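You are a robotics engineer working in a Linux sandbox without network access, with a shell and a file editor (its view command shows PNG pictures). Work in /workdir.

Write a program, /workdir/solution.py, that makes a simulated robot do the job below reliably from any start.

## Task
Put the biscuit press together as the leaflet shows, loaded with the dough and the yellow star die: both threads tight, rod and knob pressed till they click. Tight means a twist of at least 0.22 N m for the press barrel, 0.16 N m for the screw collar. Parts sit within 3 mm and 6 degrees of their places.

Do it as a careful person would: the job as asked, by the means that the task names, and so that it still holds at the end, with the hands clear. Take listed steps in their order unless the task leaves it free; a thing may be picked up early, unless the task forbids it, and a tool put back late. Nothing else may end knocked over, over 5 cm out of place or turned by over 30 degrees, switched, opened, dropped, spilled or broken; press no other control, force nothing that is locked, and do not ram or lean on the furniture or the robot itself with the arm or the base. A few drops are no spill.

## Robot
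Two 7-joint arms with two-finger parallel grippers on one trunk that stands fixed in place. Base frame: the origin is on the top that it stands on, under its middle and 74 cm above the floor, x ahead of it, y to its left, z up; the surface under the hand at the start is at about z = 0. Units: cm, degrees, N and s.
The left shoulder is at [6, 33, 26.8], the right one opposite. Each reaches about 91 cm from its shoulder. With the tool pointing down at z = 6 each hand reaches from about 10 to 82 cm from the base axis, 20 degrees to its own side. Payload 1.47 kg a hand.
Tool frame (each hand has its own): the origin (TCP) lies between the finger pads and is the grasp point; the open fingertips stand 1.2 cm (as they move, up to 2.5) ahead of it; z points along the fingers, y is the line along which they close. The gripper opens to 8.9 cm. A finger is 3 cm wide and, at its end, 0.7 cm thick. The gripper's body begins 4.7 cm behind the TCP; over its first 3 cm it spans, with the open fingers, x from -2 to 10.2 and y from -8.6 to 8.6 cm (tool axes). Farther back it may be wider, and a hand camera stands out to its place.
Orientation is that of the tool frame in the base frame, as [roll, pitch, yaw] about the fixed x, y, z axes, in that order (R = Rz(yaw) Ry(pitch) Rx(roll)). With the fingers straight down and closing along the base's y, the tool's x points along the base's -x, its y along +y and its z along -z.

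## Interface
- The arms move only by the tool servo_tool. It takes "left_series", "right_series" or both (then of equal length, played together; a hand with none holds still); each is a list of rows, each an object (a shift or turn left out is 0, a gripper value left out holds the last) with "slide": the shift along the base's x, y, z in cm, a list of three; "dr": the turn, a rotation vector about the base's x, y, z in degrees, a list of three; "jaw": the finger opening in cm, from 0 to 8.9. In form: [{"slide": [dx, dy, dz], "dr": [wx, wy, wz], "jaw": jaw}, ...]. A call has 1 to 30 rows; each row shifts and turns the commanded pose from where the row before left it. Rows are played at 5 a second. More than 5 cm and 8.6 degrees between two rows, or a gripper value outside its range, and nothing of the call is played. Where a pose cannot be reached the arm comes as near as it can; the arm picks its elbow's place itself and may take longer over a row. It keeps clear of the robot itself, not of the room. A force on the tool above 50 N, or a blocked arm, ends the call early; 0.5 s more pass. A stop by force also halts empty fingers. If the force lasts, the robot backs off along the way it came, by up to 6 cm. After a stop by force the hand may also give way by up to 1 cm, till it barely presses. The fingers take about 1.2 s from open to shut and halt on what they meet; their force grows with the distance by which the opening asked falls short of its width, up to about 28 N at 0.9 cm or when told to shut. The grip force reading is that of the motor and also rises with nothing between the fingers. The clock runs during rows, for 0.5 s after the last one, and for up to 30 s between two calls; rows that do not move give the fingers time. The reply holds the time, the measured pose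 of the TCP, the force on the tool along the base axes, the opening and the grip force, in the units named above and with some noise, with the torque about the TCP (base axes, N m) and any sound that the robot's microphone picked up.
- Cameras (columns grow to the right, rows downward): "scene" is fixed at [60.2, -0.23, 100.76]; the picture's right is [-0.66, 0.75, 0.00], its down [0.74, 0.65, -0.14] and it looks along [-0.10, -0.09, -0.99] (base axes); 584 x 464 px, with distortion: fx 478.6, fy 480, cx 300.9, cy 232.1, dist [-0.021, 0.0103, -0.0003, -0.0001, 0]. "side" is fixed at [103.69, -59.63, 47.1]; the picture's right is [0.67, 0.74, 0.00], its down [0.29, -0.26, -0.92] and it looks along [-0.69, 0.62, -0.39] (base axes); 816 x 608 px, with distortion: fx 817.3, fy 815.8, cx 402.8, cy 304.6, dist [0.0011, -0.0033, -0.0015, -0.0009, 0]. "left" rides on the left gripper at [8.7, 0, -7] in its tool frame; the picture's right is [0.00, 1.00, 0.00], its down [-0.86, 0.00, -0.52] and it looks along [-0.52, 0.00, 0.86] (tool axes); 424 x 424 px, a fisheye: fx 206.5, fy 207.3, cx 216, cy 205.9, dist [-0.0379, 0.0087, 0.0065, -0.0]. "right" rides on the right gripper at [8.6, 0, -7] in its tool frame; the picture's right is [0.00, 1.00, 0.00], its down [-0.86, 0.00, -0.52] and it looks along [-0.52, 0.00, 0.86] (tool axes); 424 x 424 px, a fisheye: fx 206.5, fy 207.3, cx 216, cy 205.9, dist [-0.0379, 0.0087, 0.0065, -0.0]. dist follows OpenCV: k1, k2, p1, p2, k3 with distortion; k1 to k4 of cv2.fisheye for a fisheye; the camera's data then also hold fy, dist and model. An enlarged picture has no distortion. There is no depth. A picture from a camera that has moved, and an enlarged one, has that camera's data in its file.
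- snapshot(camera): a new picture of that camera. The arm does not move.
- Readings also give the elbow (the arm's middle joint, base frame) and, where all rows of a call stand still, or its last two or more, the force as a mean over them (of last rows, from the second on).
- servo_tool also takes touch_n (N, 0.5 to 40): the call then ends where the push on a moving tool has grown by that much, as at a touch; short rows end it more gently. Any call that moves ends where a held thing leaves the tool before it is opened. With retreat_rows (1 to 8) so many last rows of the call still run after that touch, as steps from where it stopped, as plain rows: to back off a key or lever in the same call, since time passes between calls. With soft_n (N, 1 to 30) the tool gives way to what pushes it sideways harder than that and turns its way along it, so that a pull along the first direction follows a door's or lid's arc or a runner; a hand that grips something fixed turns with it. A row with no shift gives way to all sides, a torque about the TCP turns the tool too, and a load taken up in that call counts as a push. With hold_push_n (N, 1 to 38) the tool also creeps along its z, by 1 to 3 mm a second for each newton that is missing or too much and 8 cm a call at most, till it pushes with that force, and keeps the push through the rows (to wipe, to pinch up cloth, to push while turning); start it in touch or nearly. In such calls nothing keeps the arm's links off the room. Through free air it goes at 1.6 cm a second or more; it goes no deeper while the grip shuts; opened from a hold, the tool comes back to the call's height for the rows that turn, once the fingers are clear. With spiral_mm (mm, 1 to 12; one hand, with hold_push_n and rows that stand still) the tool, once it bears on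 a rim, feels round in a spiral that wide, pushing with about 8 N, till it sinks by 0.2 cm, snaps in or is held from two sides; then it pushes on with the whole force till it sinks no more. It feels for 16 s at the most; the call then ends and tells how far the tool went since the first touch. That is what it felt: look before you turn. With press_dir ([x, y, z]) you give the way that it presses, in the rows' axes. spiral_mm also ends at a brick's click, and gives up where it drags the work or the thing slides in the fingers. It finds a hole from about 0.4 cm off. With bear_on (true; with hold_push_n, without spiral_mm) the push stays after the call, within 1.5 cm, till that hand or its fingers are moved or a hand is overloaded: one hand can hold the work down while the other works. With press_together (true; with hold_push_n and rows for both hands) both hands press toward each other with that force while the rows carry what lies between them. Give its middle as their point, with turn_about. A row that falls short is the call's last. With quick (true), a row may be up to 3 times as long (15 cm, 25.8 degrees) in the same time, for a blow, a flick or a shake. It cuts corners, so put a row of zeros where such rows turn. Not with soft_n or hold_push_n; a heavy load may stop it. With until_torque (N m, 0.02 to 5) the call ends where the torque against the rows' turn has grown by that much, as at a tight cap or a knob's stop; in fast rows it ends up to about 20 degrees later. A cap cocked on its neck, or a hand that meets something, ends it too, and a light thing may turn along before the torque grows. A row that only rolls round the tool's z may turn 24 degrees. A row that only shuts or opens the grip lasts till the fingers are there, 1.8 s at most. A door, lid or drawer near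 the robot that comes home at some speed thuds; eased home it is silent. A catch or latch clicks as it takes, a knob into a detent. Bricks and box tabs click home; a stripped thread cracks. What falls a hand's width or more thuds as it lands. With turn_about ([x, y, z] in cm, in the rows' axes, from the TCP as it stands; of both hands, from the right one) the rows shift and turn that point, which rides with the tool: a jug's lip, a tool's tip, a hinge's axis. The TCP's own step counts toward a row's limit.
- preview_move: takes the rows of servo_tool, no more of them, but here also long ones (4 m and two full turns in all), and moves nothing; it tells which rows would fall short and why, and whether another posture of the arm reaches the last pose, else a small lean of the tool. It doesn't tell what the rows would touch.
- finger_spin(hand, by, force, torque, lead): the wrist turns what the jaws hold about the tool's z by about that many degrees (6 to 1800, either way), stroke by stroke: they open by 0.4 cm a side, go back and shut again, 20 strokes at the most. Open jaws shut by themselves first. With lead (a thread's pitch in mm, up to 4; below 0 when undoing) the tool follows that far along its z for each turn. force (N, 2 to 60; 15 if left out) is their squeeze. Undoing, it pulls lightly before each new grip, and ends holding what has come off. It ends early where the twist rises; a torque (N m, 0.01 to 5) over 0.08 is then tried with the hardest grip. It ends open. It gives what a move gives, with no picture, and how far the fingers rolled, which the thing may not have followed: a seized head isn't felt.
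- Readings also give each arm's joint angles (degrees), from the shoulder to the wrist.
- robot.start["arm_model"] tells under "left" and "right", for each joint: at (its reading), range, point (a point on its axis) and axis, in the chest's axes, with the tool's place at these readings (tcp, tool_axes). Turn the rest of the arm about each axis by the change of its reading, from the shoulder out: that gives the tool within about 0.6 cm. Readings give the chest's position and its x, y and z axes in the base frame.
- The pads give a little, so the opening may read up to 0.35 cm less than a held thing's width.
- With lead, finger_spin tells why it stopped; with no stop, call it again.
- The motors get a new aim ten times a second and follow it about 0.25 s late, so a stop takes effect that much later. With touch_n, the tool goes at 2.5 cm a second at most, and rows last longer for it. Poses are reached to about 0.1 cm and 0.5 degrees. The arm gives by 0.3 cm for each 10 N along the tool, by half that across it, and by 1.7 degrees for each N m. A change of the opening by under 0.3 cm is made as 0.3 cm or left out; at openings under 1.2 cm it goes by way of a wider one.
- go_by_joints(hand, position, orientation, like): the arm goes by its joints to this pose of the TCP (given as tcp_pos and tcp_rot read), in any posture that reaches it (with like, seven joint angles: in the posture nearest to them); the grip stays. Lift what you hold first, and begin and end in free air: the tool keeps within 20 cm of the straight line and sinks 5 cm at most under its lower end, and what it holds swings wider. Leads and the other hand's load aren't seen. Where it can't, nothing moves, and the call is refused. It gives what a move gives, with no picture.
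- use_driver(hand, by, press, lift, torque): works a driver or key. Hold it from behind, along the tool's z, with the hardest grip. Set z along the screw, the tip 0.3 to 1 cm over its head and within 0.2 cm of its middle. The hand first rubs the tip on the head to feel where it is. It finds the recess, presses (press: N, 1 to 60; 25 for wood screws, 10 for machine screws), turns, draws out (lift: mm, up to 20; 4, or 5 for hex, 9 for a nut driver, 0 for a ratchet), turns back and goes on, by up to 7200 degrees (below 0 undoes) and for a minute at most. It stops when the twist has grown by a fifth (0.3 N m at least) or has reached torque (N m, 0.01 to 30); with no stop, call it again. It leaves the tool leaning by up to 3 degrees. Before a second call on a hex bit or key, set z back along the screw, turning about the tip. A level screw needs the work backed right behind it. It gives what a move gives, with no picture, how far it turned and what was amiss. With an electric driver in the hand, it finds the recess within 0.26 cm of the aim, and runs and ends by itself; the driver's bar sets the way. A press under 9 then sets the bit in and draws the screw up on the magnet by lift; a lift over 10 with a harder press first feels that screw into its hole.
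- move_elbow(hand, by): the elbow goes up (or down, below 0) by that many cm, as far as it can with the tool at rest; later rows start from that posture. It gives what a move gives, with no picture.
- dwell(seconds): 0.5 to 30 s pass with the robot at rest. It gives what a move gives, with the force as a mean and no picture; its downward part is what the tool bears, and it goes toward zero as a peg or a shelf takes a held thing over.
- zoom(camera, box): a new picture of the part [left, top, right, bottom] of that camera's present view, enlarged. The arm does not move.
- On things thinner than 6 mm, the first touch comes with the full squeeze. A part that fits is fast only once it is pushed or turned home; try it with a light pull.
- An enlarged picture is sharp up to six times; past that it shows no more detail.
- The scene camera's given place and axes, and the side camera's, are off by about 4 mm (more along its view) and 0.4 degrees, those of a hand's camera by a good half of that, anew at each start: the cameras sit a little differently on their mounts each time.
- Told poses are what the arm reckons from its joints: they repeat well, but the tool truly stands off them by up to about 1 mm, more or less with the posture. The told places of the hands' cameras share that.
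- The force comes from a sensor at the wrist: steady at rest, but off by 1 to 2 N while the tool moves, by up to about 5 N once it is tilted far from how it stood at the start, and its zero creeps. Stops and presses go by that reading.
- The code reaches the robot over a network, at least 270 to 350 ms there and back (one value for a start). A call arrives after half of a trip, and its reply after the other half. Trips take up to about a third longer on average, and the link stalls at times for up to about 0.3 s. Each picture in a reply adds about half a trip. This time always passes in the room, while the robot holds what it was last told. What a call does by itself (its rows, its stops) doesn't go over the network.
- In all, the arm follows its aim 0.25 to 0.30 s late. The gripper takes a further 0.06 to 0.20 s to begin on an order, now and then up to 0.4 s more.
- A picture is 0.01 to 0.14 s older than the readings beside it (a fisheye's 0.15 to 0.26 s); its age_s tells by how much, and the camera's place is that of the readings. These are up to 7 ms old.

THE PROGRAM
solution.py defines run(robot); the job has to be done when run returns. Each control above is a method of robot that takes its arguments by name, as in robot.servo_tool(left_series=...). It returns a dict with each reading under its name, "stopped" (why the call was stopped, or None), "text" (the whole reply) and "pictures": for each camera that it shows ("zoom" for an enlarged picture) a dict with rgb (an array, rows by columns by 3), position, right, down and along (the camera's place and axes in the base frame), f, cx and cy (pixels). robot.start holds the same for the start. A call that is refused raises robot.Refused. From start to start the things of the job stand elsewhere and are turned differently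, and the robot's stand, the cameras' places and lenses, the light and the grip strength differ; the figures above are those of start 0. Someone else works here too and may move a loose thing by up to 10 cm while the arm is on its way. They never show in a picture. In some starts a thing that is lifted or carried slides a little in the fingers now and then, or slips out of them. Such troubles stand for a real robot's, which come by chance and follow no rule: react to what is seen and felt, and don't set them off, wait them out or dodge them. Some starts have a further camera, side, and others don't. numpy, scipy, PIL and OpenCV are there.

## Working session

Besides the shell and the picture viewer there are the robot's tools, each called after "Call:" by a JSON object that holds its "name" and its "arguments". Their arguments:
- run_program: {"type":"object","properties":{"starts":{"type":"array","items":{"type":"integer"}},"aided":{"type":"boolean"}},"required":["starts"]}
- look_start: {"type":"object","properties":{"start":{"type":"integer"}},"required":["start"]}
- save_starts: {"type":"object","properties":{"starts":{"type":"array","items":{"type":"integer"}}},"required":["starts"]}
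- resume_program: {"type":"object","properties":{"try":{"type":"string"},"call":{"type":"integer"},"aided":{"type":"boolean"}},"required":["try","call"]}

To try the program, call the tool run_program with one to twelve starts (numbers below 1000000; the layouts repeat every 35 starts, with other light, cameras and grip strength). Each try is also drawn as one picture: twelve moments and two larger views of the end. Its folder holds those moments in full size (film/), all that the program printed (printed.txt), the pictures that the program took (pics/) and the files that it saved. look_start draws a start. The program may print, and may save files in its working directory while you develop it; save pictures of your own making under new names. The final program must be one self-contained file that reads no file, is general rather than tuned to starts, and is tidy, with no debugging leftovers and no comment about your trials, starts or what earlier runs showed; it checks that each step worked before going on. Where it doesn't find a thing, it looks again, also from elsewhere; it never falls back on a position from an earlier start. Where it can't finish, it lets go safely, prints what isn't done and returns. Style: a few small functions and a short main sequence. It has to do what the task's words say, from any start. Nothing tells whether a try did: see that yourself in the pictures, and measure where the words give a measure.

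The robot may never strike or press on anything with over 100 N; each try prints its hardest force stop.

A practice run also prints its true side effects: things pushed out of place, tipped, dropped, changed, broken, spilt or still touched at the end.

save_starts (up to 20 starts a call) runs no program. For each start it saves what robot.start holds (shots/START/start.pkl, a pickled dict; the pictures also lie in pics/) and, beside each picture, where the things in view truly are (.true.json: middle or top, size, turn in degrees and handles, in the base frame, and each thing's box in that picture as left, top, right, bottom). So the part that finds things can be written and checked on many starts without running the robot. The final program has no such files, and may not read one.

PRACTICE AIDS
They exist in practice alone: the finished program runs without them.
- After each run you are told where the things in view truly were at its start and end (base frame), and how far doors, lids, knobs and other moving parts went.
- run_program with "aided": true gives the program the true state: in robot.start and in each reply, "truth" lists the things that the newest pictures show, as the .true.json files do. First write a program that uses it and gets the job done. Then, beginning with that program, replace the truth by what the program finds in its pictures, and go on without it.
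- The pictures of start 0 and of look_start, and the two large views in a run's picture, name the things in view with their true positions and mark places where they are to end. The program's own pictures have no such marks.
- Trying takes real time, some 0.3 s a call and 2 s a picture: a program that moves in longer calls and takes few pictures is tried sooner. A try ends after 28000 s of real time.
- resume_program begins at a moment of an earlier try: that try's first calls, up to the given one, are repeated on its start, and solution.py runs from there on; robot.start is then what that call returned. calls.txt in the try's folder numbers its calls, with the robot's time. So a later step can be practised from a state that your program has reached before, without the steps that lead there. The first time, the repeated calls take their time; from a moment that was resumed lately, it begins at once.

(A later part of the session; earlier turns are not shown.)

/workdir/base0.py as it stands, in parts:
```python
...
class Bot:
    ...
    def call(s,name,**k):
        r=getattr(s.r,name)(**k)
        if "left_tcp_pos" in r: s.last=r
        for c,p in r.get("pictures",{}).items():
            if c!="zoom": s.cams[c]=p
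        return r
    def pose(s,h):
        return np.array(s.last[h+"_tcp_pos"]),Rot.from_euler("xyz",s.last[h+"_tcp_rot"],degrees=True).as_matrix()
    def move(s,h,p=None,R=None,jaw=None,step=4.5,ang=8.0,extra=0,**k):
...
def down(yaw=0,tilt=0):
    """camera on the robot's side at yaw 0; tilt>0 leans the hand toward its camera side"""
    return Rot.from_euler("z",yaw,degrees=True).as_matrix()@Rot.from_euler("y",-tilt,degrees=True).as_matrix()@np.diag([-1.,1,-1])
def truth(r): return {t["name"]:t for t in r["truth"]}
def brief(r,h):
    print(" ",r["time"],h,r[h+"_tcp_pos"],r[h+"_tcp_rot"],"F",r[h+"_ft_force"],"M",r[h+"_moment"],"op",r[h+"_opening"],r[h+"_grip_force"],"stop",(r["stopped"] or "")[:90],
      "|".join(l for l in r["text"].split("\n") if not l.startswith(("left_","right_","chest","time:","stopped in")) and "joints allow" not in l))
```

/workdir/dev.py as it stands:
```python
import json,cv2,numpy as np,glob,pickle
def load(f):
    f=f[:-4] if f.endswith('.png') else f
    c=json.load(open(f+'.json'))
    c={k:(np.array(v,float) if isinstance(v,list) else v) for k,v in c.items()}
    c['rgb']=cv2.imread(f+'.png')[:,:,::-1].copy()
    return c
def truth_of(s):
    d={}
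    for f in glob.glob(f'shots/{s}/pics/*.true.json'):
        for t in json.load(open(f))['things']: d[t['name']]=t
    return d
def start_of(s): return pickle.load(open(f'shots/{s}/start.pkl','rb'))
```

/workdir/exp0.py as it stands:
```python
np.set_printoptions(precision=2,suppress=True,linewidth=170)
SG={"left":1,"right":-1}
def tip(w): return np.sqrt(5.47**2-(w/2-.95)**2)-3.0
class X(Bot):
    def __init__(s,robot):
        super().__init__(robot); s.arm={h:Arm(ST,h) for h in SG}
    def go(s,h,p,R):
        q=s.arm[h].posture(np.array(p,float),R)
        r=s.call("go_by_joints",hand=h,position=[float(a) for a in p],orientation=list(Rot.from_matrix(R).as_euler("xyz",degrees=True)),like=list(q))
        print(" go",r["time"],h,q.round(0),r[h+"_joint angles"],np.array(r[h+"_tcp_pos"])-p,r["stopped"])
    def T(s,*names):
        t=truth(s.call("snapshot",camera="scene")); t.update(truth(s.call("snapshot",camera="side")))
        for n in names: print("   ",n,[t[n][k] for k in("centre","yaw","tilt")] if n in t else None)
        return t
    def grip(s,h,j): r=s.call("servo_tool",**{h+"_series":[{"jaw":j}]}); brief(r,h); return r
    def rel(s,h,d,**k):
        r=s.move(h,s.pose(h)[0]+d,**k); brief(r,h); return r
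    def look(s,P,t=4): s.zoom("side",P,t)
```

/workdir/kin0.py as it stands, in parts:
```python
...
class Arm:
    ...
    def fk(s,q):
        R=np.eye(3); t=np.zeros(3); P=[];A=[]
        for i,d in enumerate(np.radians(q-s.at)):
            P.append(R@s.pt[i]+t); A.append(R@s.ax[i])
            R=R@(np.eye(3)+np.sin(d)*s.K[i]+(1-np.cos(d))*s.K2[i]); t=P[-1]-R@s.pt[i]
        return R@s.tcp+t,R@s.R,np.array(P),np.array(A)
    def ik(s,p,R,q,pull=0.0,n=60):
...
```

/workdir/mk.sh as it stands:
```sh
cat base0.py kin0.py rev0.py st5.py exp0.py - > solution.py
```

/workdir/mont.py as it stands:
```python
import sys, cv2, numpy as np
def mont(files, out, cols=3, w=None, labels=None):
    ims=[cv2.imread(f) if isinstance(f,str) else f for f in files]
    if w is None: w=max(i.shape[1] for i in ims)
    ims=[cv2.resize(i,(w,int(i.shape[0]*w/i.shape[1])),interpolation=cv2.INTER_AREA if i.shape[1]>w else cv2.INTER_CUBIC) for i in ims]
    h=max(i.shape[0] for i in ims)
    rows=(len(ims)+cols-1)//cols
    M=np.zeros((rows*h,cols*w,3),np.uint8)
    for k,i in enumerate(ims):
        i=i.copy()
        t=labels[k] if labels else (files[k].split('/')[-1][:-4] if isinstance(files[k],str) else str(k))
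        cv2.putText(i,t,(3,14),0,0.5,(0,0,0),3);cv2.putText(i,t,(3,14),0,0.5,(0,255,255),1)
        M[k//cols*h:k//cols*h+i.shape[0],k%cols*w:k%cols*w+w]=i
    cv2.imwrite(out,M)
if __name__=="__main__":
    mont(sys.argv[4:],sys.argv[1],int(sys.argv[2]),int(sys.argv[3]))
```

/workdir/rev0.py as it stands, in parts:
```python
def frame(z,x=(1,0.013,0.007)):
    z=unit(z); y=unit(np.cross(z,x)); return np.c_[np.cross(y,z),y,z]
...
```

```bash
cd /workdir
cat > t1.py <<'EOF'
from dev import *; exec(open('base0.py').read()); exec(open('kin0.py').read()); exec(open('rev0.py').read())
np.set_printoptions(precision=0,suppress=True,linewidth=150)
st=start_of(0); A=Arm(st,'right')
for pitch,z in((21,3.6),(10,7.5)):
  for az in(-150,-135,-120,-105,-90,-75,-60,-45,-30,-15,0):
    d=np.array([np.cos(np.radians(az)),np.sin(np.radians(az)),0]); R=frame(-d*np.cos(np.radians(pitch))-[0,0,np.sin(np.radians(pitch))],[0,0,1]); p=np.array([45,-2,z])+1.3*d
    out=[]
    for q0 in([0,20,0,110,90,70,-140],[0,20,0,110,-90,-70,40],[0,20,0,110,90,70,170],[0,20,0,110,-90,70,40]):
        q=A.ik(p,R,q0,.5)
        if q is not None: out.append(f"{q} w{A.fk(q)[2][4]}")
    print(pitch,az,' | '.join(out))
EOF
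python3 t1.py
```

```text
21 -150 [ 45.  53.   1. 145.  15. -87.   4.] w[ 22. -16.   5.]
21 -135 [ 33.  53.  -1. 146. -12. -87.  -3.] w[ 26. -21.   5.]
21 -120 [  33.   23.   -8.  147.  143.   62. -171.] w[ 33. -20.  19.] | [ 21.  52.  -2. 141. -39. -81.  -7.] w[ 31. -25.   5.]
21 -105 [  21.   26.   -3.  140.  118.   63. -166.] w[ 38. -22.  19.] | [ 13.  54.  -4. 130. -63. -74.  -2.] w[ 38. -28.   5.] | [ 13.  54.  -4. 130. -63. -74.  -2.] w[ 38. -28.   5.]
21 -90 [  11.   31.    3.  131.   96.   64. -161.] w[ 42. -24.  19.] | [ 14.  58.  -9. 113. -83. -75.  10.] w[ 46. -29.   5.] | [ 14.  58.  -9. 113. -83. -75.  10.] w[ 46. -29.   5.]
21 -75 [   3.   37.   10.  120.   75.   67. -154.] w[ 47. -24.  19.] | [ 18.  66. -14.  93. -95. -84.  21.] w[ 55. -27.   6.] | [ 18.  66. -14.  93. -95. -84.  21.] w[ 55. -27.   6.]
21 -60 [  -0.   44.   14.  107.   57.   73. -148.] w[ 52. -23.  18.]
21 -45 [   1.   53.   16.   92.   43.   84. -143.] w[ 57. -21.  18.]
21 -30 [   6.   62.   16.   73.   33.   97. -142.] w[ 62. -17.  18.]
21 -15 [  14.   75.   14.   48.   26.  115. -142.] w[ 65. -12.  18.]
21 0 
10 -150 
10 -135 
10 -120 
10 -105 [  16.   26.   -2.  142.  117.   75. -169.] w[ 37. -25.  19.] | [ 15.  56.  -6. 129. -63. -86.  -2.] w[ 38. -28.   4.] | [ 15.  56.  -6. 129. -63. -86.  -2.] w[ 38. -28.   4.]
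10 -90 [   7.   31.    3.  131.   96.   76. -162.] w[ 43. -26.  19.] | [ 15.  60.  -9. 112. -80. -86.   9.] w[ 46. -29.   4.] | [ 15.  60.  -9. 112. -80. -86.   9.] w[ 46. -29.   4.]
10 -75 [   1.   38.    9.  119.   77.   79. -155.] w[ 48. -26.  19.]
10 -60 [  -2.   46.   13.  105.   61.   85. -149.] w[ 54. -25.  18.]
10 -45 [   0.   55.   15.   88.   48.   95. -143.] w[ 59. -23.  18.]
10 -30 [   5.   66.   15.   66.   39.  109. -139.] w[ 64. -19.  17.]
10 -15 
10 0 
```

```bash
cd /workdir; cat >> exp0.py <<'EOF'
def hvec(az): return np.array([np.cos(np.radians(az)),np.sin(np.radians(az)),0])
def side_pose(c,az,pitch,z,out=1.3):
    d=hvec(az); return np.array([c[0],c[1],z])+out*d,frame(-d*np.cos(np.radians(pitch))-[0,0,np.sin(np.radians(pitch))],[0,0,1])
def gol(b,h,p,R,q0):
    q=b.arm[h].ik(np.array(p,float),R,q0,.5)
    r=b.call("go_by_joints",hand=h,position=[float(a) for a in p],orientation=list(Rot.from_matrix(R).as_euler("xyz",degrees=True)),like=list(q))
    print(" go",r["time"],h,q.round(0),r[h+"_joint angles"],np.array(r[h+"_tcp_pos"])-p,r["stopped"])
EOF
bash mk.sh <<'EOF'
def run(robot):
    b=X(robot); h="left"
    def show(r):
        t=truth(b.call("snapshot",camera="side")); print(r["time"],r["left_tcp_pos"],r["left_tcp_rot"][2],r["left_ft_force"],r["left_moment"],r["right_ft_force"],r["right_moment"],bool(r["stopped"]),[(t[n]["centre"],t[n]["yaw"]) for n in("press barrel","press foot ring")])
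    b.grip(h,6.5); b.rel(h,[0,0,12]); b.go(h,[45,15,30],down(180))
    c=b.T("press barrel")["press barrel"]["centre"]
    p,R=side_pose(c,-45,21,3.6)
    gol(b,"right",p+hvec(-45)*7+[0,0,12],R,[0,20,0,110,90,70,-140]); b.move("right",p+hvec(-45)*7,jaw=8.0); r=b.move("right",p,step=1); print(r["right_joint angles"]); b.grip("right",0)
    c=b.T("press barrel")["press barrel"]["centre"]
    R=frame([0,0,-1],hvec(135+30)); b.go(h,[c[0],c[1],22],R); b.move(h,[c[0],c[1],13.2]); b.grip(h,0); b.look([c[0],c[1],10],2)
    for i in range(12):
        r=b.call("servo_tool",left_series=[{"dr":[0,0,-1]}]*5+[{}]*3); show(r)
        if abs(r["left_moment"][2])>0.33: break
    b.look([c[0],c[1],10],2)
    b.grip(h,6.5); b.rel(h,[0,0,12]); b.go(h,[45,15,30],down(180)); b.grip("right",8); b.rel("right",hvec(-45)*7); b.rel("right",[0,0,15]); b.go("right",[45,-25,25],down(180))
    # dough
    h="right"; T=b.T("chilled dough log","press barrel"); c=np.array(T["chilled dough log"]["centre"])
    p=c+[0,0,3.1-1.2+tip(4.1)]; b.move(h,p+[0,0,6],jaw=6); b.move(h,p)
    for j in(4.5,4.15,3.8): b.grip(h,j)
    b.rel(h,[0,0,14]); c=T["press barrel"]["centre"]; b.move(h,[c[0],c[1],22]); T=b.T("chilled dough log","press barrel")
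    d=np.array(T["press barrel"]["centre"])-T["chilled dough log"]["centre"]; b.rel(h,d+[0,0,5.25+3.1+.5]); b.look([c[0],c[1],13],3)
    b.rel(h,[0,0,-5.3],step=.4,touch_n=4); b.look([c[0],c[1],13],3); b.grip(h,5.5); b.rel(h,[0,0,8]); b.T("chilled dough log","press barrel"); b.go(h,[45,-30,25],down(180))
    h="left"; T=b.T("piston"); c=np.array(T["piston"]["centre"]); p=c+[0,0,1.8-1.0+tip(2)]
    b.move(h,p+[0,0,10],jaw=4); b.move(h,p); b.grip(h,0); b.rel(h,[0,0,14]); c=T["press barrel"]["centre"]; b.move(h,[c[0],c[1],20]); T=b.T("piston","press barrel")
    d=np.array(T["press barrel"]["centre"])-T["piston"]["centre"]; b.rel(h,d+[0,0,5.25+1.8+.5]); b.look([c[0],c[1],13],3)
    b.rel(h,[0,0,-2.9],step=.2,touch_n=4); b.look([c[0],c[1],13],3); b.grip(h,3); b.rel(h,[0,0,8]); T=b.T("piston","chilled dough log","press barrel")
    c=np.array(T["plunger rod"]["centre"]); p=c+[0,0,5.25-4.2+tip(1)]
    b.move(h,[p[0],p[1],22],jaw=3); b.move(h,p); b.grip(h,0); b.rel(h,[0,0,15]); c=T["press barrel"]["centre"]; b.move(h,[c[0],c[1],25]); T=b.T("piston","plunger rod")
    d=np.array(T["piston"]["centre"])-T["plunger rod"]["centre"]; b.rel(h,d+[0,0,5.25+1.8+.8]); b.look([c[0],c[1],15],3)
EOF
```

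```text
(no output)
```

Call:
{"name": "resume_program", "arguments": {"try": "runs/007_start5", "call": 71, "aided": true}}

```text
start 5: the program ran to its end; ended at 262 s after 93 calls; force stops 0; side effects: press rod is still touched; picture: runs/008_start5/film.png
truly, at the start (base frame, cm): press foot ring middle [46.7, -4.3, 1.7], turned 65.0 degrees; star die middle [50.4, -27.8, 2.4], turned 95.0 degrees; chilled dough log middle [40.1, -26.2, 4.1], turned 73.0 degrees; piston middle [55.1, 9.5, 2.8], turned 9.0 degrees; long spring middle [35.0, 12.5, 3.8], turned 76.0 degrees; press barrel middle [42.7, -35.1, 3.5], turned 84.0 degrees; plunger rod middle [37.7, 20.8, 6.3], turned 95.0 degrees; screw collar middle [43.7, 18.3, 2.3], turned -30.0 degrees; palm knob middle [45.9, 27.7, 1.6], turned 166.0 degrees; plunger board middle [46.0, 16.5, 1.7], turned 95.0 degrees; biscuit press leaflet middle [19.4, 0.0, 13.3], turned 93.0 degrees; flower die middle [53.9, -21.5, 2.4], turned 95.0 degrees; die board middle [45.9, -28.3, 1.0], turned 95.0 degrees; heart die middle [54.9, -33.5, 2.4], turned 95.0 degrees
truly, at the end (base frame, cm): press foot ring middle [47.4, -5.4, 1.7], turned 33.0 degrees; star die middle [47.4, -5.4, 1.8], turned 65.0 degrees; chilled dough log middle [47.4, -5.2, 5.2], turned 76.0 degrees; piston middle [47.3, -5.4, 10.1], turned 6.0 degrees; long spring middle [34.9, 12.5, 3.8], turned 76.0 degrees; press barrel middle [47.4, -5.4, 7.6], turned -116.0 degrees; plunger rod middle [47.3, -5.3, 18.0], turned 95.0 degrees; screw collar middle [43.6, 18.3, 2.3], turned -30.0 degrees; palm knob middle [45.9, 27.7, 1.6], turned 166.0 degrees; die board middle [45.9, -28.3, 1.0], turned 95.0 degrees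; heart die middle [54.9, -33.5, 2.4], turned 95.0 degrees; flower die middle [53.9, -21.5, 2.4], turned 95.0 degrees; plunger board middle [46.0, 16.5, 1.7], turned 95.0 degrees; biscuit press leaflet middle [19.3, -0.1, 13.3], turned 93.0 degrees
 4.52 0.0 stop  
  203.7 right [40.07, -26.22, 8.37] [179.9, 0.1, 0.0] F [0.0, 0.1, 0.4] M [-0.01, 0.0, 0.01] op 4.12 0.1 stop  
  205.3 right [40.08, -26.22, 8.37] [179.9, 0.2, 0.0] F [-0.1, 0.0, 0.5] M [0.0, -0.01, 0.0] op 4.61 0.0 stop  
  207.1 right [40.07, -26.2, 22.37] [179.9, 0.1, 0.0] F [0.0, 0.3, -0.2] M [-0.04, 0.01, 0.0] op 3.8 0.7 stop  
    chilled dough log [[47.5, -5.5, 17.6], 75.0, 1]
    press barrel [[47.3, -5.4, 7.6], -116.0, 0]
  212.9 right [47.15, -5.24, 20.87] [179.9, 0.2, 0.0] F [0.0, 0.0, -0.8] M [0.01, 0.01, 0.0] op 3.8 1.3 stop  
  217.2 right [47.17, -5.3, 15.49] [179.9, 0.2, 0.0] F [-0.1, -0.1, -0.4] M [0.02, 0.0, 0.0] op 3.8 1.4 stop  
  219.3 right [47.18, -5.3, 15.53] [179.9, 0.2, 0.0] F [0.0, 0.0, 0.4] M [0.01, 0.01, 0.0] op 5.51 0.0 stop  
  220.6 right [47.12, -5.34, 23.54] [179.9, 0.1, 0.0] F [0.3, -0.3, 0.0] M [0.04, 0.05, 0.0] op 5.51 0.0 stop  
    chilled dough log [[47.4, -5.2, 5.2], 76.0, 0]
    press barrel [[47.4, -5.4, 7.6], -116.0, 0]
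 go 224.3 right [  4. -16.   0. 130.   0.  66.   4.] [4.0, -15.8, 0.6, 129.6, 0.1, 66.0, 4.5] [0.08 0.13 0.02] None
    piston [[55.1, 9.5, 2.8], 9.0, 0]
  232.4 left [55.15, 9.49, 6.1] [-179.9, 0.0, -0.1] F [-0.5, 0.4, 2.2] M [-0.02, -0.02, 0.0] op 1.97 28.4 stop  
  234.3 left [55.13, 9.51, 19.92] [-179.9, 0.0, -0.1] F [0.0, 0.2, -0.4] M [-0.04, -0.01, 0.0] op 1.97 27.5 stop  
    piston [[47.4, -5.5, 16.7], 9.0, 0]
    press barrel [[47.4, -5.4, 7.6], -116.0, 0]
  238.2 left [47.45, -5.29, 18.47] [-179.9, 0.0, -0.1] F [-0.4, 0.3, -0.4] M [-0.05, -0.05, 0.0] op 1.97 27.6 stop  
  242.8 left [47.38, -5.32, 15.63] [-179.9, 0.0, -0.1] F [-0.4, 0.0, 0.0] M [-0.03, -0.08, 0.0] op 1.97 27.7 stop  
  244.8 left [47.38, -5.32, 15.66] [-179.9, 0.0, -0.1] F [-0.2, 0.4, 0.0] M [-0.07, -0.03, 0.0] op 2.96 0.0 stop  
  246.1 left [47.38, -5.36, 23.63] [-179.9, 0.0, -0.1] F [0.2, 0.1, -0.4] M [-0.02, 0.04, 0.01] op 2.96 0.0 stop  
    piston [[47.3, -5.4, 10.1], 6.0, 0]
    chilled dough log [[47.4, -5.2, 5.2], 76.0, 0]
    press barrel [[47.4, -5.4, 7.6], -116.0, 0]
  254.5 left [37.78, 20.85, 9.87] [-179.9, 0.0, -0.1] F [-0.2, 0.4, -0.1] M [-0.06, -0.02, 0.0] op 0.99 28.0 stop  
  256.2 left [37.66, 20.84, 24.8] [-179.9, 0.0, -0.1] F [-0.3, 0.5, -0.5] M [-0.09, -0.06, 0.0] op 0.99 28.2 stop  
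    piston [[47.3, -5.4, 10.1], 6.0, 0]
    plunger rod [[47.3, -5.5, 21.4], 95.0, 0]
  261.2 left [47.42, -5.31, 21.6] [-179.9, 0.0, -0.1] F [0.1, 0.1, -0.2] M [-0.02, 0.02, 0.0] op 0.99 28.2 stop
```

```bash
cd /workdir; head -34 runs/008_start5/printed.txt | cut -c1-210; tail -1 runs/007_start5/calls.txt;  tail -1 runs/008_start5/calls.txt; python3 mont.py v/a.png 4 480 runs/008_start5/pics/*zoom.png
```

```text
  114.9 left [47.47, -5.23, 12.67] [-179.9, -0.3, -120.3] F [-0.1, 0.1, -0.3] M [-0.02, -0.02, 0.0] op 6.47 0.1 stop  
  117.1 left [47.29, -5.05, 23.8] [179.9, 0.1, -119.8] F [0.0, -0.1, -0.2] M [0.01, 0.0, 0.0] op 6.47 0.1 stop  
 go 121.0 left [ 24. -10.   1. 115.   0.  74.  25.] [22.7, -9.6, 2.1, 115.4, 0.2, 74.1, 24.5] [ 0.03 -0.05  0.  ] None
    press barrel [[47.4, -5.4, 7.7], -57.0, 0]
 go 125.8 right [  -5.   50.   13.   74.   40.  105. -135.] [-6.6, 50.4, 15.6, 74.1, 38.7, 104.2, -133.7] [ 0.   -0.01  0.03] None
[-1.7, 55.3, 15.5, 86.6, 39.7, 87.9, -142.9]
  132.2 right [48.22, -6.28, 3.53] [-179.7, -69.0, 134.9] F [0.1, 0.7, 1.2] M [-0.18, -0.1, -0.01] op 5.68 27.1 stop  
    press barrel [[47.3, -5.4, 7.7], -56.0, 0]
 go 138.0 left [  37.   19.    7.   95.   -2.   67. -151.] [35.3, 18.8, 9.1, 94.4, -3.3, 67.1, -150.0] [-0.02 -0.07 -0.01] None
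  141.6 left [47.33, -5.38, 13.24] [179.9, 0.0, 165.0] F [-0.7, -0.1, 0.1] M [0.0, -0.08, 0.03] op 4.99 27.1 stop  
144.7 [47.34, -5.39, 13.24] 160.1 [-0.4, 0.0, -0.3] [-0.04, -0.02, 0.04] [0.0, 1.0, 0.9] [-0.14, -0.07, -0.11] False [([47.3, -5.4, 7.7], -61.0), ([47.3, -5.4, 1.7], 33.0)]
147.8 [47.33, -5.39, 13.23] 155.0 [-0.7, -0.3, -0.1] [0.05, -0.08, 0.03] [-0.1, 0.9, 1.0] [-0.14, -0.07, -0.08] False [([47.3, -5.4, 7.7], -66.0), ([47.3, -5.4, 1.7], 33.0)]
150.9 [47.33, -5.4, 13.23] 149.9 [-0.2, 0.3, 0.0] [-0.05, -0.05, 0.04] [-0.2, 0.6, 1.1] [-0.12, -0.03, -0.07] False [([47.3, -5.4, 7.7], -72.0), ([47.3, -5.4, 1.7], 33.0)]
153.9 [47.33, -5.39, 13.22] 145.2 [-0.6, 0.1, 0.2] [-0.03, -0.04, 0.03] [0.1, 0.9, 1.1] [-0.15, -0.07, -0.08] False [([47.3, -5.4, 7.7], -76.0), ([47.3, -5.4, 1.7], 33.0)]
157.0 [47.33, -5.4, 13.22] 140.2 [-0.5, 0.4, 0.4] [-0.05, -0.02, 0.04] [0.0, 0.7, 0.9] [-0.11, -0.05, -0.09] False [([47.3, -5.4, 7.7], -81.0), ([47.3, -5.4, 1.7], 33.0)]
160.3 [47.32, -5.4, 13.21] 135.2 [0.1, -0.2, 0.0] [-0.01, 0.01, 0.01] [-0.5, 0.9, 1.4] [-0.18, -0.14, -0.05] False [([47.3, -5.4, 7.7], -86.0), ([47.3, -5.4, 1.7], 33.0)]
163.3 [47.33, -5.39, 13.2] 129.9 [0.1, 0.0, 0.0] [-0.06, -0.02, 0.03] [-0.2, 0.8, 1.2] [-0.16, -0.05, -0.08] False [([47.3, -5.4, 7.6], -92.0), ([47.3, -5.4, 1.7], 33.0)]
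166.4 [47.3, -5.37, 13.2] 125.0 [0.0, -0.3, 0.0] [-0.05, -0.1, 0.04] [-1.0, 1.1, 2.1] [-0.17, -0.11, -0.09] False [([47.3, -5.4, 7.7], -96.0), ([47.3, -5.4, 1.7], 33.0)]
169.5 [47.32, -5.42, 13.18] 120.2 [0.3, -0.4, 0.3] [-0.01, 0.0, 0.03] [-0.5, 0.5, 1.8] [-0.15, -0.11, -0.08] False [([47.3, -5.4, 7.6], -101.0), ([47.3, -5.4, 1.7], 33.0)]
172.5 [47.33, -5.41, 13.17] 115.1 [-0.2, -0.4, 0.0] [-0.05, 0.0, 0.04] [-0.2, 0.9, 1.6] [-0.15, -0.09, -0.09] False [([47.3, -5.4, 7.6], -106.0), ([47.3, -5.4, 1.7], 33.0)]
175.7 [47.35, -5.42, 13.16] 110.1 [-1.0, -0.3, -0.5] [-0.03, -0.02, 0.0] [0.4, 0.9, 1.5] [-0.16, -0.07, -0.04] False [([47.4, -5.4, 7.6], -111.0), ([47.4, -5.4, 1.7], 33.0)]
178.7 [47.32, -5.41, 13.15] 105.2 [-0.4, -0.6, -0.1] [-0.03, 0.01, 0.02] [0.1, 1.2, 1.5] [-0.15, -0.1, -0.07] False [([47.3, -5.4, 7.6], -116.0), ([47.3, -5.4, 1.7], 33.0)]
  181.3 left [47.31, -5.38, 13.27] [179.9, 0.0, 105.2] F [0.1, -0.2, 0.0] M [0.03, 0.0, 0.0] op 6.47 0.0 stop  
  182.9 left [47.36, -5.31, 25.18] [180.0, 0.2, 105.2] F [-0.3, 0.0, -0.3] M [-0.02, -0.05, 0.0] op 6.47 0.1 stop  
 go 188.0 left [ 24. -10.   1. 115.   0.  74.  25.] [21.1, -9.7, 3.3, 115.4, 0.6, 74.2, 24.2] [-0.01  0.05  0.01] None
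  189.5 right [48.22, -6.28, 3.53] [-179.7, -69.0, 134.9] F [-0.2, 0.6, 1.1] M [-0.17, -0.11, -0.03] op 8.0 0.1 stop  
  190.8 right [53.19, -11.22, 3.51] [-179.8, -69.0, 135.0] F [-0.3, 1.0, 0.9] M [-0.16, -0.08, -0.02] op 8.0 0.1 stop  
  192.5 right [53.13, -11.18, 18.58] [-179.6, -68.8, 134.8] F [-0.3, 0.7, 0.8] M [-0.15, -0.09, -0.03] op 8.0 0.1 stop  
 go 196.4 right [ 11. -14.   1. 128.   0.  66.  11.] [9.4, -14.4, 2.1, 128.3, 0.4, 66.2, 11.3] [ 0.   -0.01  0.01] None
    chilled dough log [[40.1, -26.2, 4.1], 73.0, 0]
    press barrel [[47.3, -5.4, 7.6], -116.0, 0]
  202.0 right [40.07, -26.22, 8.37] [179.9, 0.1, 0.0] F [-0.1, -0.1, 0.4] M [0.01, 0.0, 0.0] op 4.52 0.0 stop  
  203.7 right [40.07, -26.22, 8.37] [179.9, 0.1, 0.0] F [0.0, 0.1, 0.4] M [-0.01, 0.0, 0.01] op 4.12 0.1 stop  
  205.3 right [40.08, -26.22, 8.37] [179.9, 0.2, 0.0] F [-0.1, 0.0, 0.5] M [0.0, -0.01, 0.0] op 4.61 0.0 stop  
120 209.5 s dwell
164 261.6 s zoom
```

View /workdir/v/a.png

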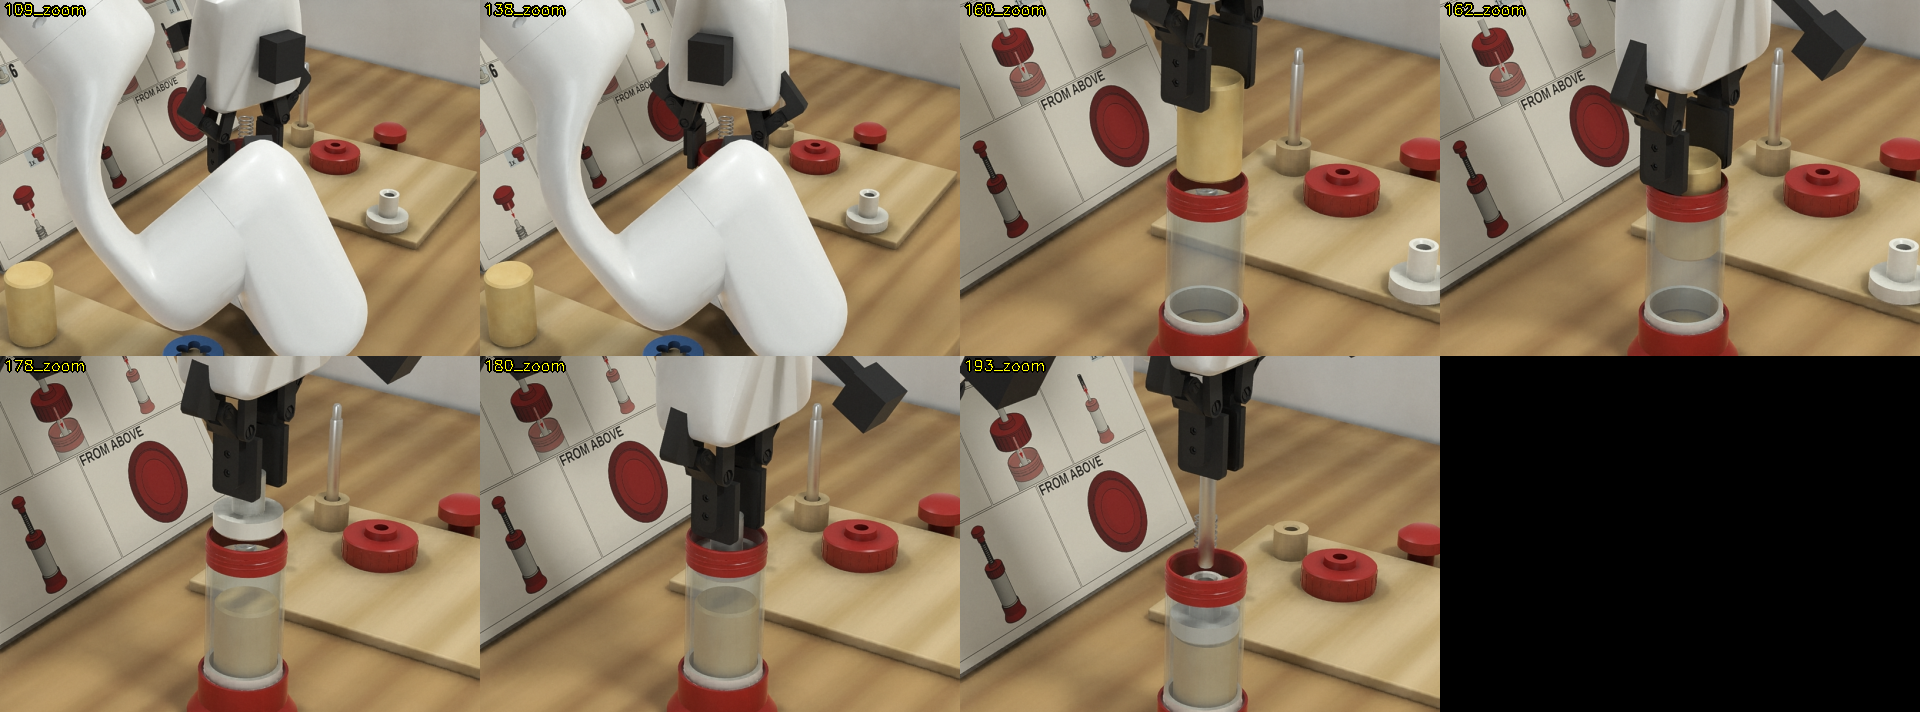

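```bash
cd /workdir
bash mk.sh <<'EOF'
def run(robot):
    b=X(robot); h="left"; c=np.array([47.35,-5.4,0])
    def show(r,*n):
        t=truth(b.call("snapshot",camera="side")); print(r["time"],r["left_tcp_pos"],r["left_ft_force"],r["left_moment"][2],r["right_moment"][2],bool(r["stopped"]),[(t[k]["centre"],t[k]["yaw"],t[k]["tilt"]) for k in n if k in t],[l for l in r["text"].split("\n") if "sound" in l or "click" in l])
    show(b.move(h,b.pose(h)[0]-[0,0,3],step=.15,touch_n=5),"plunger rod")
    for f in (10,10,20):
        r=b.move(h,b.pose(h)[0]-[0,0,4],step=.2,touch_n=f); show(r,"plunger rod","piston")
        if "click" in r["text"]: print(r["text"][-300:],list(r)); break
    b.grip(h,3); b.rel(h,[0,0,12]); T=b.T("plunger rod","screw collar")
    top=T["plunger rod"]["centre"][2]+5.25; cc=np.array(T["screw collar"]["centre"])
    p=np.array([cc[0],cc[1],1.4+tip(5.8)]); b.move(h,[cc[0],cc[1],28],jaw=7.5); b.move(h,p); b.grip(h,0); b.rel(h,[0,0,23]); b.move(h,[c[0],c[1],top+4])
    T=b.T("plunger rod","screw collar"); d=np.array(T["plunger rod"]["centre"])-T["screw collar"]["centre"]; b.rel(h,d*[1,1,0])
    show(b.move(h,b.pose(h)[0]-[0,0,8],step=.3,touch_n=4),"screw collar"); b.look(c+[0,0,18],3); b.grip(h,7.5); b.rel(h,[0,0,12]); b.T("screw collar","plunger rod"); b.look(c+[0,0,15],3)
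    p,R=side_pose(c,-85,12,7.0)
    gol(b,"right",p+hvec(-85)*7+[0,0,12],R,[0,20,0,110,90,70,-140]); b.move("right",p+hvec(-85)*7,jaw=8.0); r=b.move("right",p,step=1); b.grip("right",0)
    T=b.T("screw collar","press barrel")
EOF
```

```text
(no output)
```

Call:
{"name": "resume_program", "arguments": {"try": "runs/008_start5", "call": 164, "aided": true}}

```text
start 5: the program crashed; ended at 303 s after 29 calls; force stops 1, the hardest at 50 N; side effects: none; picture: runs/009_start5/film.png
truly, at the start (base frame, cm): press foot ring middle [46.7, -4.3, 1.7], turned 65.0 degrees; star die middle [50.4, -27.8, 2.4], turned 95.0 degrees; chilled dough log middle [40.1, -26.2, 4.1], turned 73.0 degrees; piston middle [55.1, 9.5, 2.8], turned 9.0 degrees; long spring middle [35.0, 12.5, 3.8], turned 76.0 degrees; press barrel middle [42.7, -35.1, 3.5], turned 84.0 degrees; plunger rod middle [37.7, 20.8, 6.3], turned 95.0 degrees; screw collar middle [43.7, 18.3, 2.3], turned -30.0 degrees; palm knob middle [45.9, 27.7, 1.6], turned 166.0 degrees; plunger board middle [46.0, 16.5, 1.7], turned 95.0 degrees; biscuit press leaflet middle [19.4, 0.0, 13.3], turned 93.0 degrees; flower die middle [53.9, -21.5, 2.4], turned 95.0 degrees; die board middle [45.9, -28.3, 1.0], turned 95.0 degrees; heart die middle [54.9, -33.5, 2.4], turned 95.0 degrees
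truly, at the end (base frame, cm): press foot ring middle [55.3, -3.1, 1.7], turned 62.0 degrees; star die middle [55.3, -3.0, 1.8], turned 95.0 degrees; chilled dough log middle [46.4, -10.2, 3.1], turned 68.0 degrees; piston middle [50.3, -12.3, 1.8], turned -4.0 degrees; long spring middle [35.0, 12.5, 3.8], turned 76.0 degrees; press barrel middle [55.3, -3.1, 7.6], turned -86.0 degrees; plunger rod middle [49.6, -8.2, 0.5], turned 51.0 degrees; screw collar middle [52.8, -9.0, 1.9], turned -16.0 degrees; palm knob middle [45.9, 27.7, 1.6], turned 166.0 degrees; flower die middle [53.9, -21.5, 2.4], turned 95.0 degrees; die board middle [45.9, -28.3, 1.0], turned 95.0 degrees; heart die middle [54.9, -33.5, 2.4], turned 95.0 degrees; plunger board middle [46.0, 16.5, 1.7], turned 95.0 degrees; biscuit press leaflet middle [19.3, -0.1, 13.3], turned 93.0 degrees
 [([46.8, -5.5, 11.7], 100.0, 16), ([48.0, -6.5, 7.8], 5.0, 0)] []
  278.0 left [47.46, -5.43, 12.05] [179.5, 0.0, -0.3] F [-0.2, -0.3, 1.2] M [0.01, -0.02, 0.0] op 2.96 0.3 stop  stops so far: 1, the hardest at 50 N
  279.5 left [47.37, -5.39, 24.08] [179.5, 0.0, -0.3] F [-0.1, -0.2, 0.4] M [0.02, -0.01, -0.01] op 2.96 0.1 stop  stops so far: 1, the hardest at 50 N
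    plunger rod [[51.4, -3.0, 0.5], 77.0, 90]
    screw collar [[43.6, 18.3, 2.3], -30.0, 0]
  287.3 left [43.7, 18.22, 3.52] [179.8, -0.2, -0.2] F [0.0, 0.2, 0.6] M [-0.04, 0.01, 0.0] op 5.71 26.8 stop  stops so far: 1, the hardest at 50 N
  289.4 left [43.61, 18.28, 26.44] [179.8, -0.1, -0.2] F [0.1, 0.1, -1.0] M [-0.02, 0.03, 0.0] op 5.71 27.5 stop  stops so far: 1, the hardest at 50 N
    plunger rod [[50.7, -7.1, 0.5], -134.0, 90]
    screw collar [[46.9, -5.5, 8.6], -39.0, 56]
  294.0 left [51.24, -7.07, 9.87] [179.8, -0.1, -0.2] F [-0.1, -0.6, -0.2] M [0.06, -0.05, 0.01] op 5.68 26.1 stop  stops so far: 1, the hardest at 50 N
296.5 [51.2, -7.06, 8.21] [0.6, -0.2, -0.2] -0.02 0.0 True [([50.7, -7.1, 7.0], -39.0, 56)] []
  299.2 left [51.2, -7.07, 8.21] [179.9, -0.2, -0.3] F [0.2, -0.3, -0.4] M [0.04, 0.04, 0.01] op 7.48 0.0 stop  stops so far: 1, the hardest at 50 N
  300.7 left [51.15, -7.01, 20.2] [179.7, 0.0, -0.2] F [0.0, 0.4, -0.3] M [-0.06, 0.0, 0.0] op 7.48 0.0 stop  stops so far: 1, the hardest at 50 N
    screw collar [[52.8, -9.0, 1.9], -16.0, 14]
    plunger rod [[49.6, -8.2, 0.5], 51.0, 90]
Traceback (most recent call last):
  File "solution.py", line 159, in run
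    gol(b,"right",p+hvec(-85)*7+[0,0,12],R,[0,20,0,110,90,70,-140]); b.move("right",p+hvec(-85)*7,jaw=8.0); r=b.move("right",p,step=1); b.grip("right",0)
    ~~~^^^^^^^^^^^^^^^^^^^^^^^^^^^^^^^^^^^^^^^^^^^^^^^^^^^^^^^^^^^^
  File "solution.py", line 143, in gol
    r=b.call("go_by_joints",hand=h,position=[float(a) for a in p],orientation=list(Rot.from_matrix(R).as_euler("xyz",degrees=True)),like=list(q))
  File "solution.py", line 23, in call
    r=getattr(s.r,name)(**k)
Refused: it found no way there; nothing moved
```

```bash
cd /workdir; head -4 runs/009_start5/printed.txt | cut -c1-300; python3 mont.py v/a.png 4 480 $(ls runs/009_start5/pics/*side.png | head -5 | tail -4)
```

```text
263.5 [47.43, -5.34, 18.66] [0.3, -0.2, 0.1] 0.01 0.0 False [([47.4, -5.4, 15.1], 95.0, 0)] []
269.0 [47.46, -5.36, 14.91] [0.2, -0.7, 2.8] 0.01 0.0 False [([47.4, -5.4, 14.4], 101.0, 9), ([47.9, -5.5, 7.3], 6.0, 0)] []
273.6 [47.56, -5.38, 12.5] [0.2, -0.4, 2.7] 0.01 0.01 True [([46.9, -5.5, 12.2], 101.0, 15), ([47.8, -6.1, 7.6], 5.0, 0)] []
275.9 [47.49, -5.45, 12.08] [0.0, -0.3, 1.5] -0.01 0.01 True [([46.8, -5.5, 11.7], 100.0, 16), ([48.0, -6.5, 7.8], 5.0, 0)] []
```

View /workdir/v/a.png

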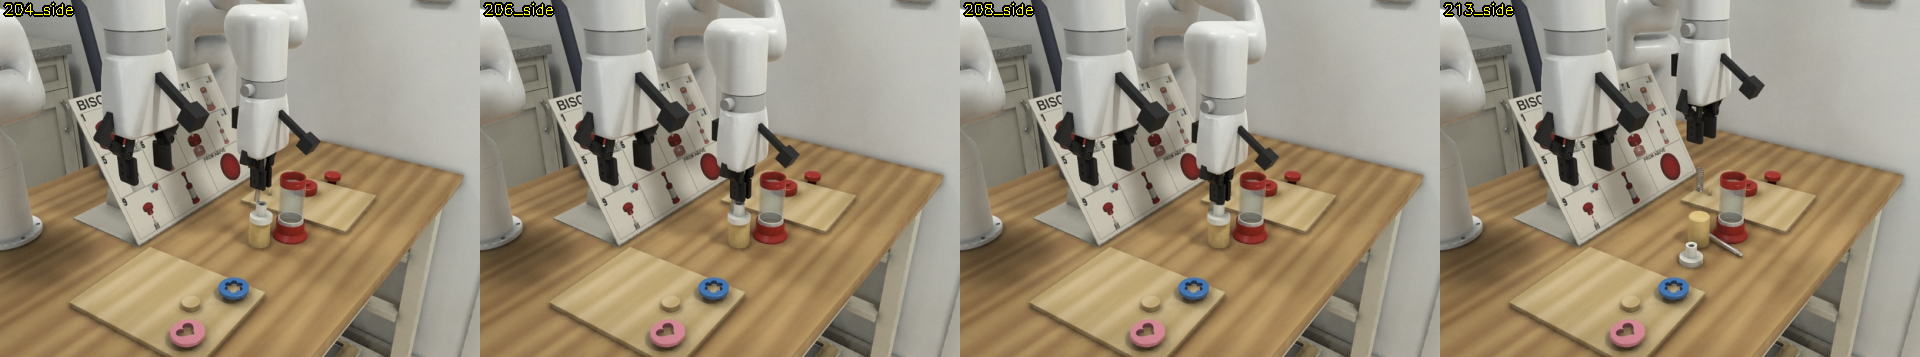

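```bash
cd /workdir; ls runs/009_start5/pics runs/009_start5/film | grep png | tr '\n' ' '; python3 mont.py v/a.png 4 400 $(ls runs/009_start5/film/*.png | head -4) $(ls runs/009_start5/pics/*.png | head -4)
```

```text
00_112s.png 01_130s.png 02_138s.png 03_157s.png 04_176s.png 05_199s.png 06_210s.png 07_235s.png 08_264s.png 09_280s.png 10_292s.png 11_303s.png 199_zoom.png 202_side.png 204_side.png 206_side.png 208_side.png 212_scene.png 213_side.png 219_scene.png 220_side.png 223_side.png 224_zoom.png 227_scene.png 228_side.png 229_zoom.png 
```

View /workdir/v/a.png

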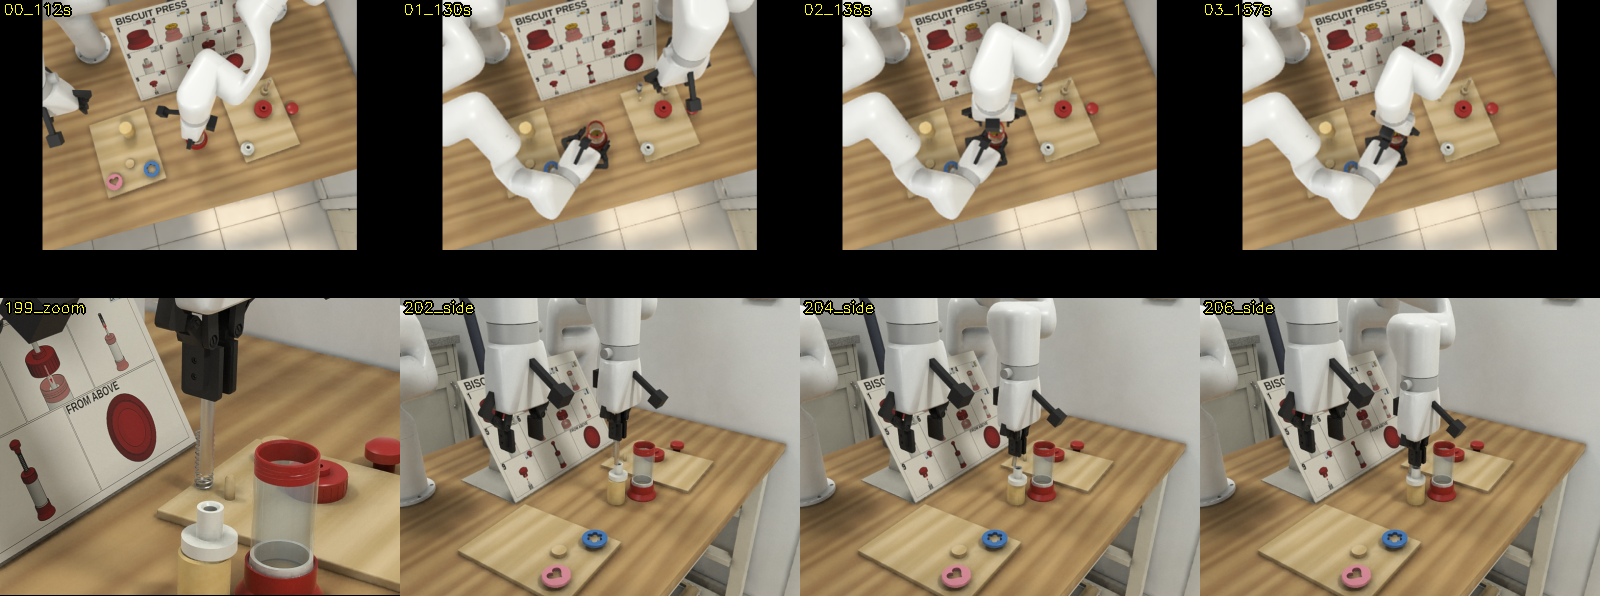

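```bash
cd /workdir
cat >> exp0.py <<'EOF'
def show(b,r,*n):
    t=truth(b.call("snapshot",camera="side")); print(r["time"],r["left_tcp_pos"],r["left_ft_force"],r["left_moment"][2],r["right_moment"][2],bool(r["stopped"]),[(t[k]["centre"],t[k]["yaw"],t[k]["tilt"]) for k in n if k in t],[l for l in r["text"].split("\n") if "sound" in l or "click" in l or "crack" in l])
def over(b,h,part,target,dz,z):
    c=b.T()[target]["centre"]; b.move(h,[c[0],c[1],z])
    for i in range(2):
        T=b.T(); d=np.array(T[target]["centre"])-T[part]["centre"]; b.move(h,b.pose(h)[0]+d*[1,1,i]+[0,0,dz*i])
    return np.array(T[target]["centre"])*[1,1,0]
def jaw(b,h,j): return b.call("servo_tool",**{h+"_series":[{"jaw":j}]})
def up(b,h,d): return b.move(h,b.pose(h)[0]+[0,0,d])
EOF
sed -i 's/^\(.*\)print(" go",.*$/\1pass/' exp0.py
bash mk.sh <<'EOF'
def run(robot):
    b=X(robot); h="left"
    jaw(b,h,6.5); up(b,h,12); b.go(h,[45,15,30],down(180))
    c=b.T("press barrel")["press barrel"]["centre"]
    p,R=side_pose(c,-45,21,3.6)
    gol(b,"right",p+hvec(-45)*7+[0,0,12],R,[0,20,0,110,90,70,-140]); b.move("right",p+hvec(-45)*7,jaw=8.0); r=b.move("right",p,step=1); jaw(b,"right",0)
    c=b.T("press barrel")["press barrel"]["centre"]
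    R=frame([0,0,-1],hvec(135+30)); b.go(h,[c[0],c[1],22],R); b.move(h,[c[0],c[1],13.0]); jaw(b,h,0)
    for i in range(10):
        r=b.call("servo_tool",left_series=[{"dr":[0,0,-1]}]*6+[{}]*3); show(b,r,"press barrel","press foot ring")
        if abs(r["left_moment"][2])>0.36: break
    jaw(b,h,6.5); up(b,h,12); b.go(h,[45,15,30],down(180)); jaw(b,"right",8); b.move("right",b.pose("right")[0]+hvec(-45)*7); up(b,"right",15); b.go("right",[45,-25,25],down(180))
    h="right"; T=b.T(); c=np.array(T["chilled dough log"]["centre"])
    p=c+[0,0,3.1-1.2+tip(4.1)]; b.move(h,p+[0,0,6],jaw=6); b.move(h,p)
    jaw(b,h,3.5); r=b.call("dwell",seconds=1); brief(r,h)
    up(b,h,14); over(b,h,"chilled dough log","press barrel",5.25+3.1+.5,22)
    b.rel(h,[0,0,-5.3],step=.4,touch_n=4); jaw(b,h,5.5); up(b,h,8); b.go(h,[45,-30,25],down(180))
    h="left"; T=b.T(); c=np.array(T["piston"]["centre"]); p=c+[0,0,1.8-1.0+tip(2)]
    b.move(h,p+[0,0,10],jaw=4); b.move(h,p); jaw(b,h,0); up(b,h,14); over(b,h,"piston","press barrel",5.25+1.8+.5,20)
    b.move(h,b.pose(h)[0]-[0,0,2.9],step=.2,touch_n=4); jaw(b,h,3); up(b,h,8); T=b.T("piston","chilled dough log","press barrel")
    c=np.array(T["plunger rod"]["centre"]); p=c+[0,0,5.25-4.2+tip(1)]
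    b.move(h,[p[0],p[1],22],jaw=3); b.move(h,p); jaw(b,h,0); up(b,h,15); c=over(b,h,"plunger rod","piston",5.25+1.8+.8,25)
    show(b,b.move(h,b.pose(h)[0]-[0,0,3],step=.15,touch_n=5),"plunger rod")
    for f in (10,10,20):
        r=b.move(h,b.pose(h)[0]-[0,0,2.5],step=.1,touch_n=f); show(b,r,"plunger rod","piston")
        if "click" in r["text"]: print(r["text"][-200:],list(r)[-6:]); break
    jaw(b,h,3); up(b,h,12); T=b.T("plunger rod","screw collar")
    top=T["plunger rod"]["centre"][2]+5.25; cc=np.array(T["screw collar"]["centre"])
    p=np.array([cc[0],cc[1],1.4+tip(5.8)]); b.move(h,[cc[0],cc[1],28],jaw=7.5); b.move(h,p); jaw(b,h,0); up(b,h,23); c=over(b,h,"screw collar","plunger rod",5.25+1.25+.3,27)
    show(b,b.move(h,b.pose(h)[0]-[0,0,6],step=.3,touch_n=4),"screw collar"); b.look(c+[0,0,18],3); jaw(b,h,7.5); up(b,h,12); b.T("screw collar","plunger rod"); b.look(c+[0,0,15],3)
EOF
```

```text
(no output)
```

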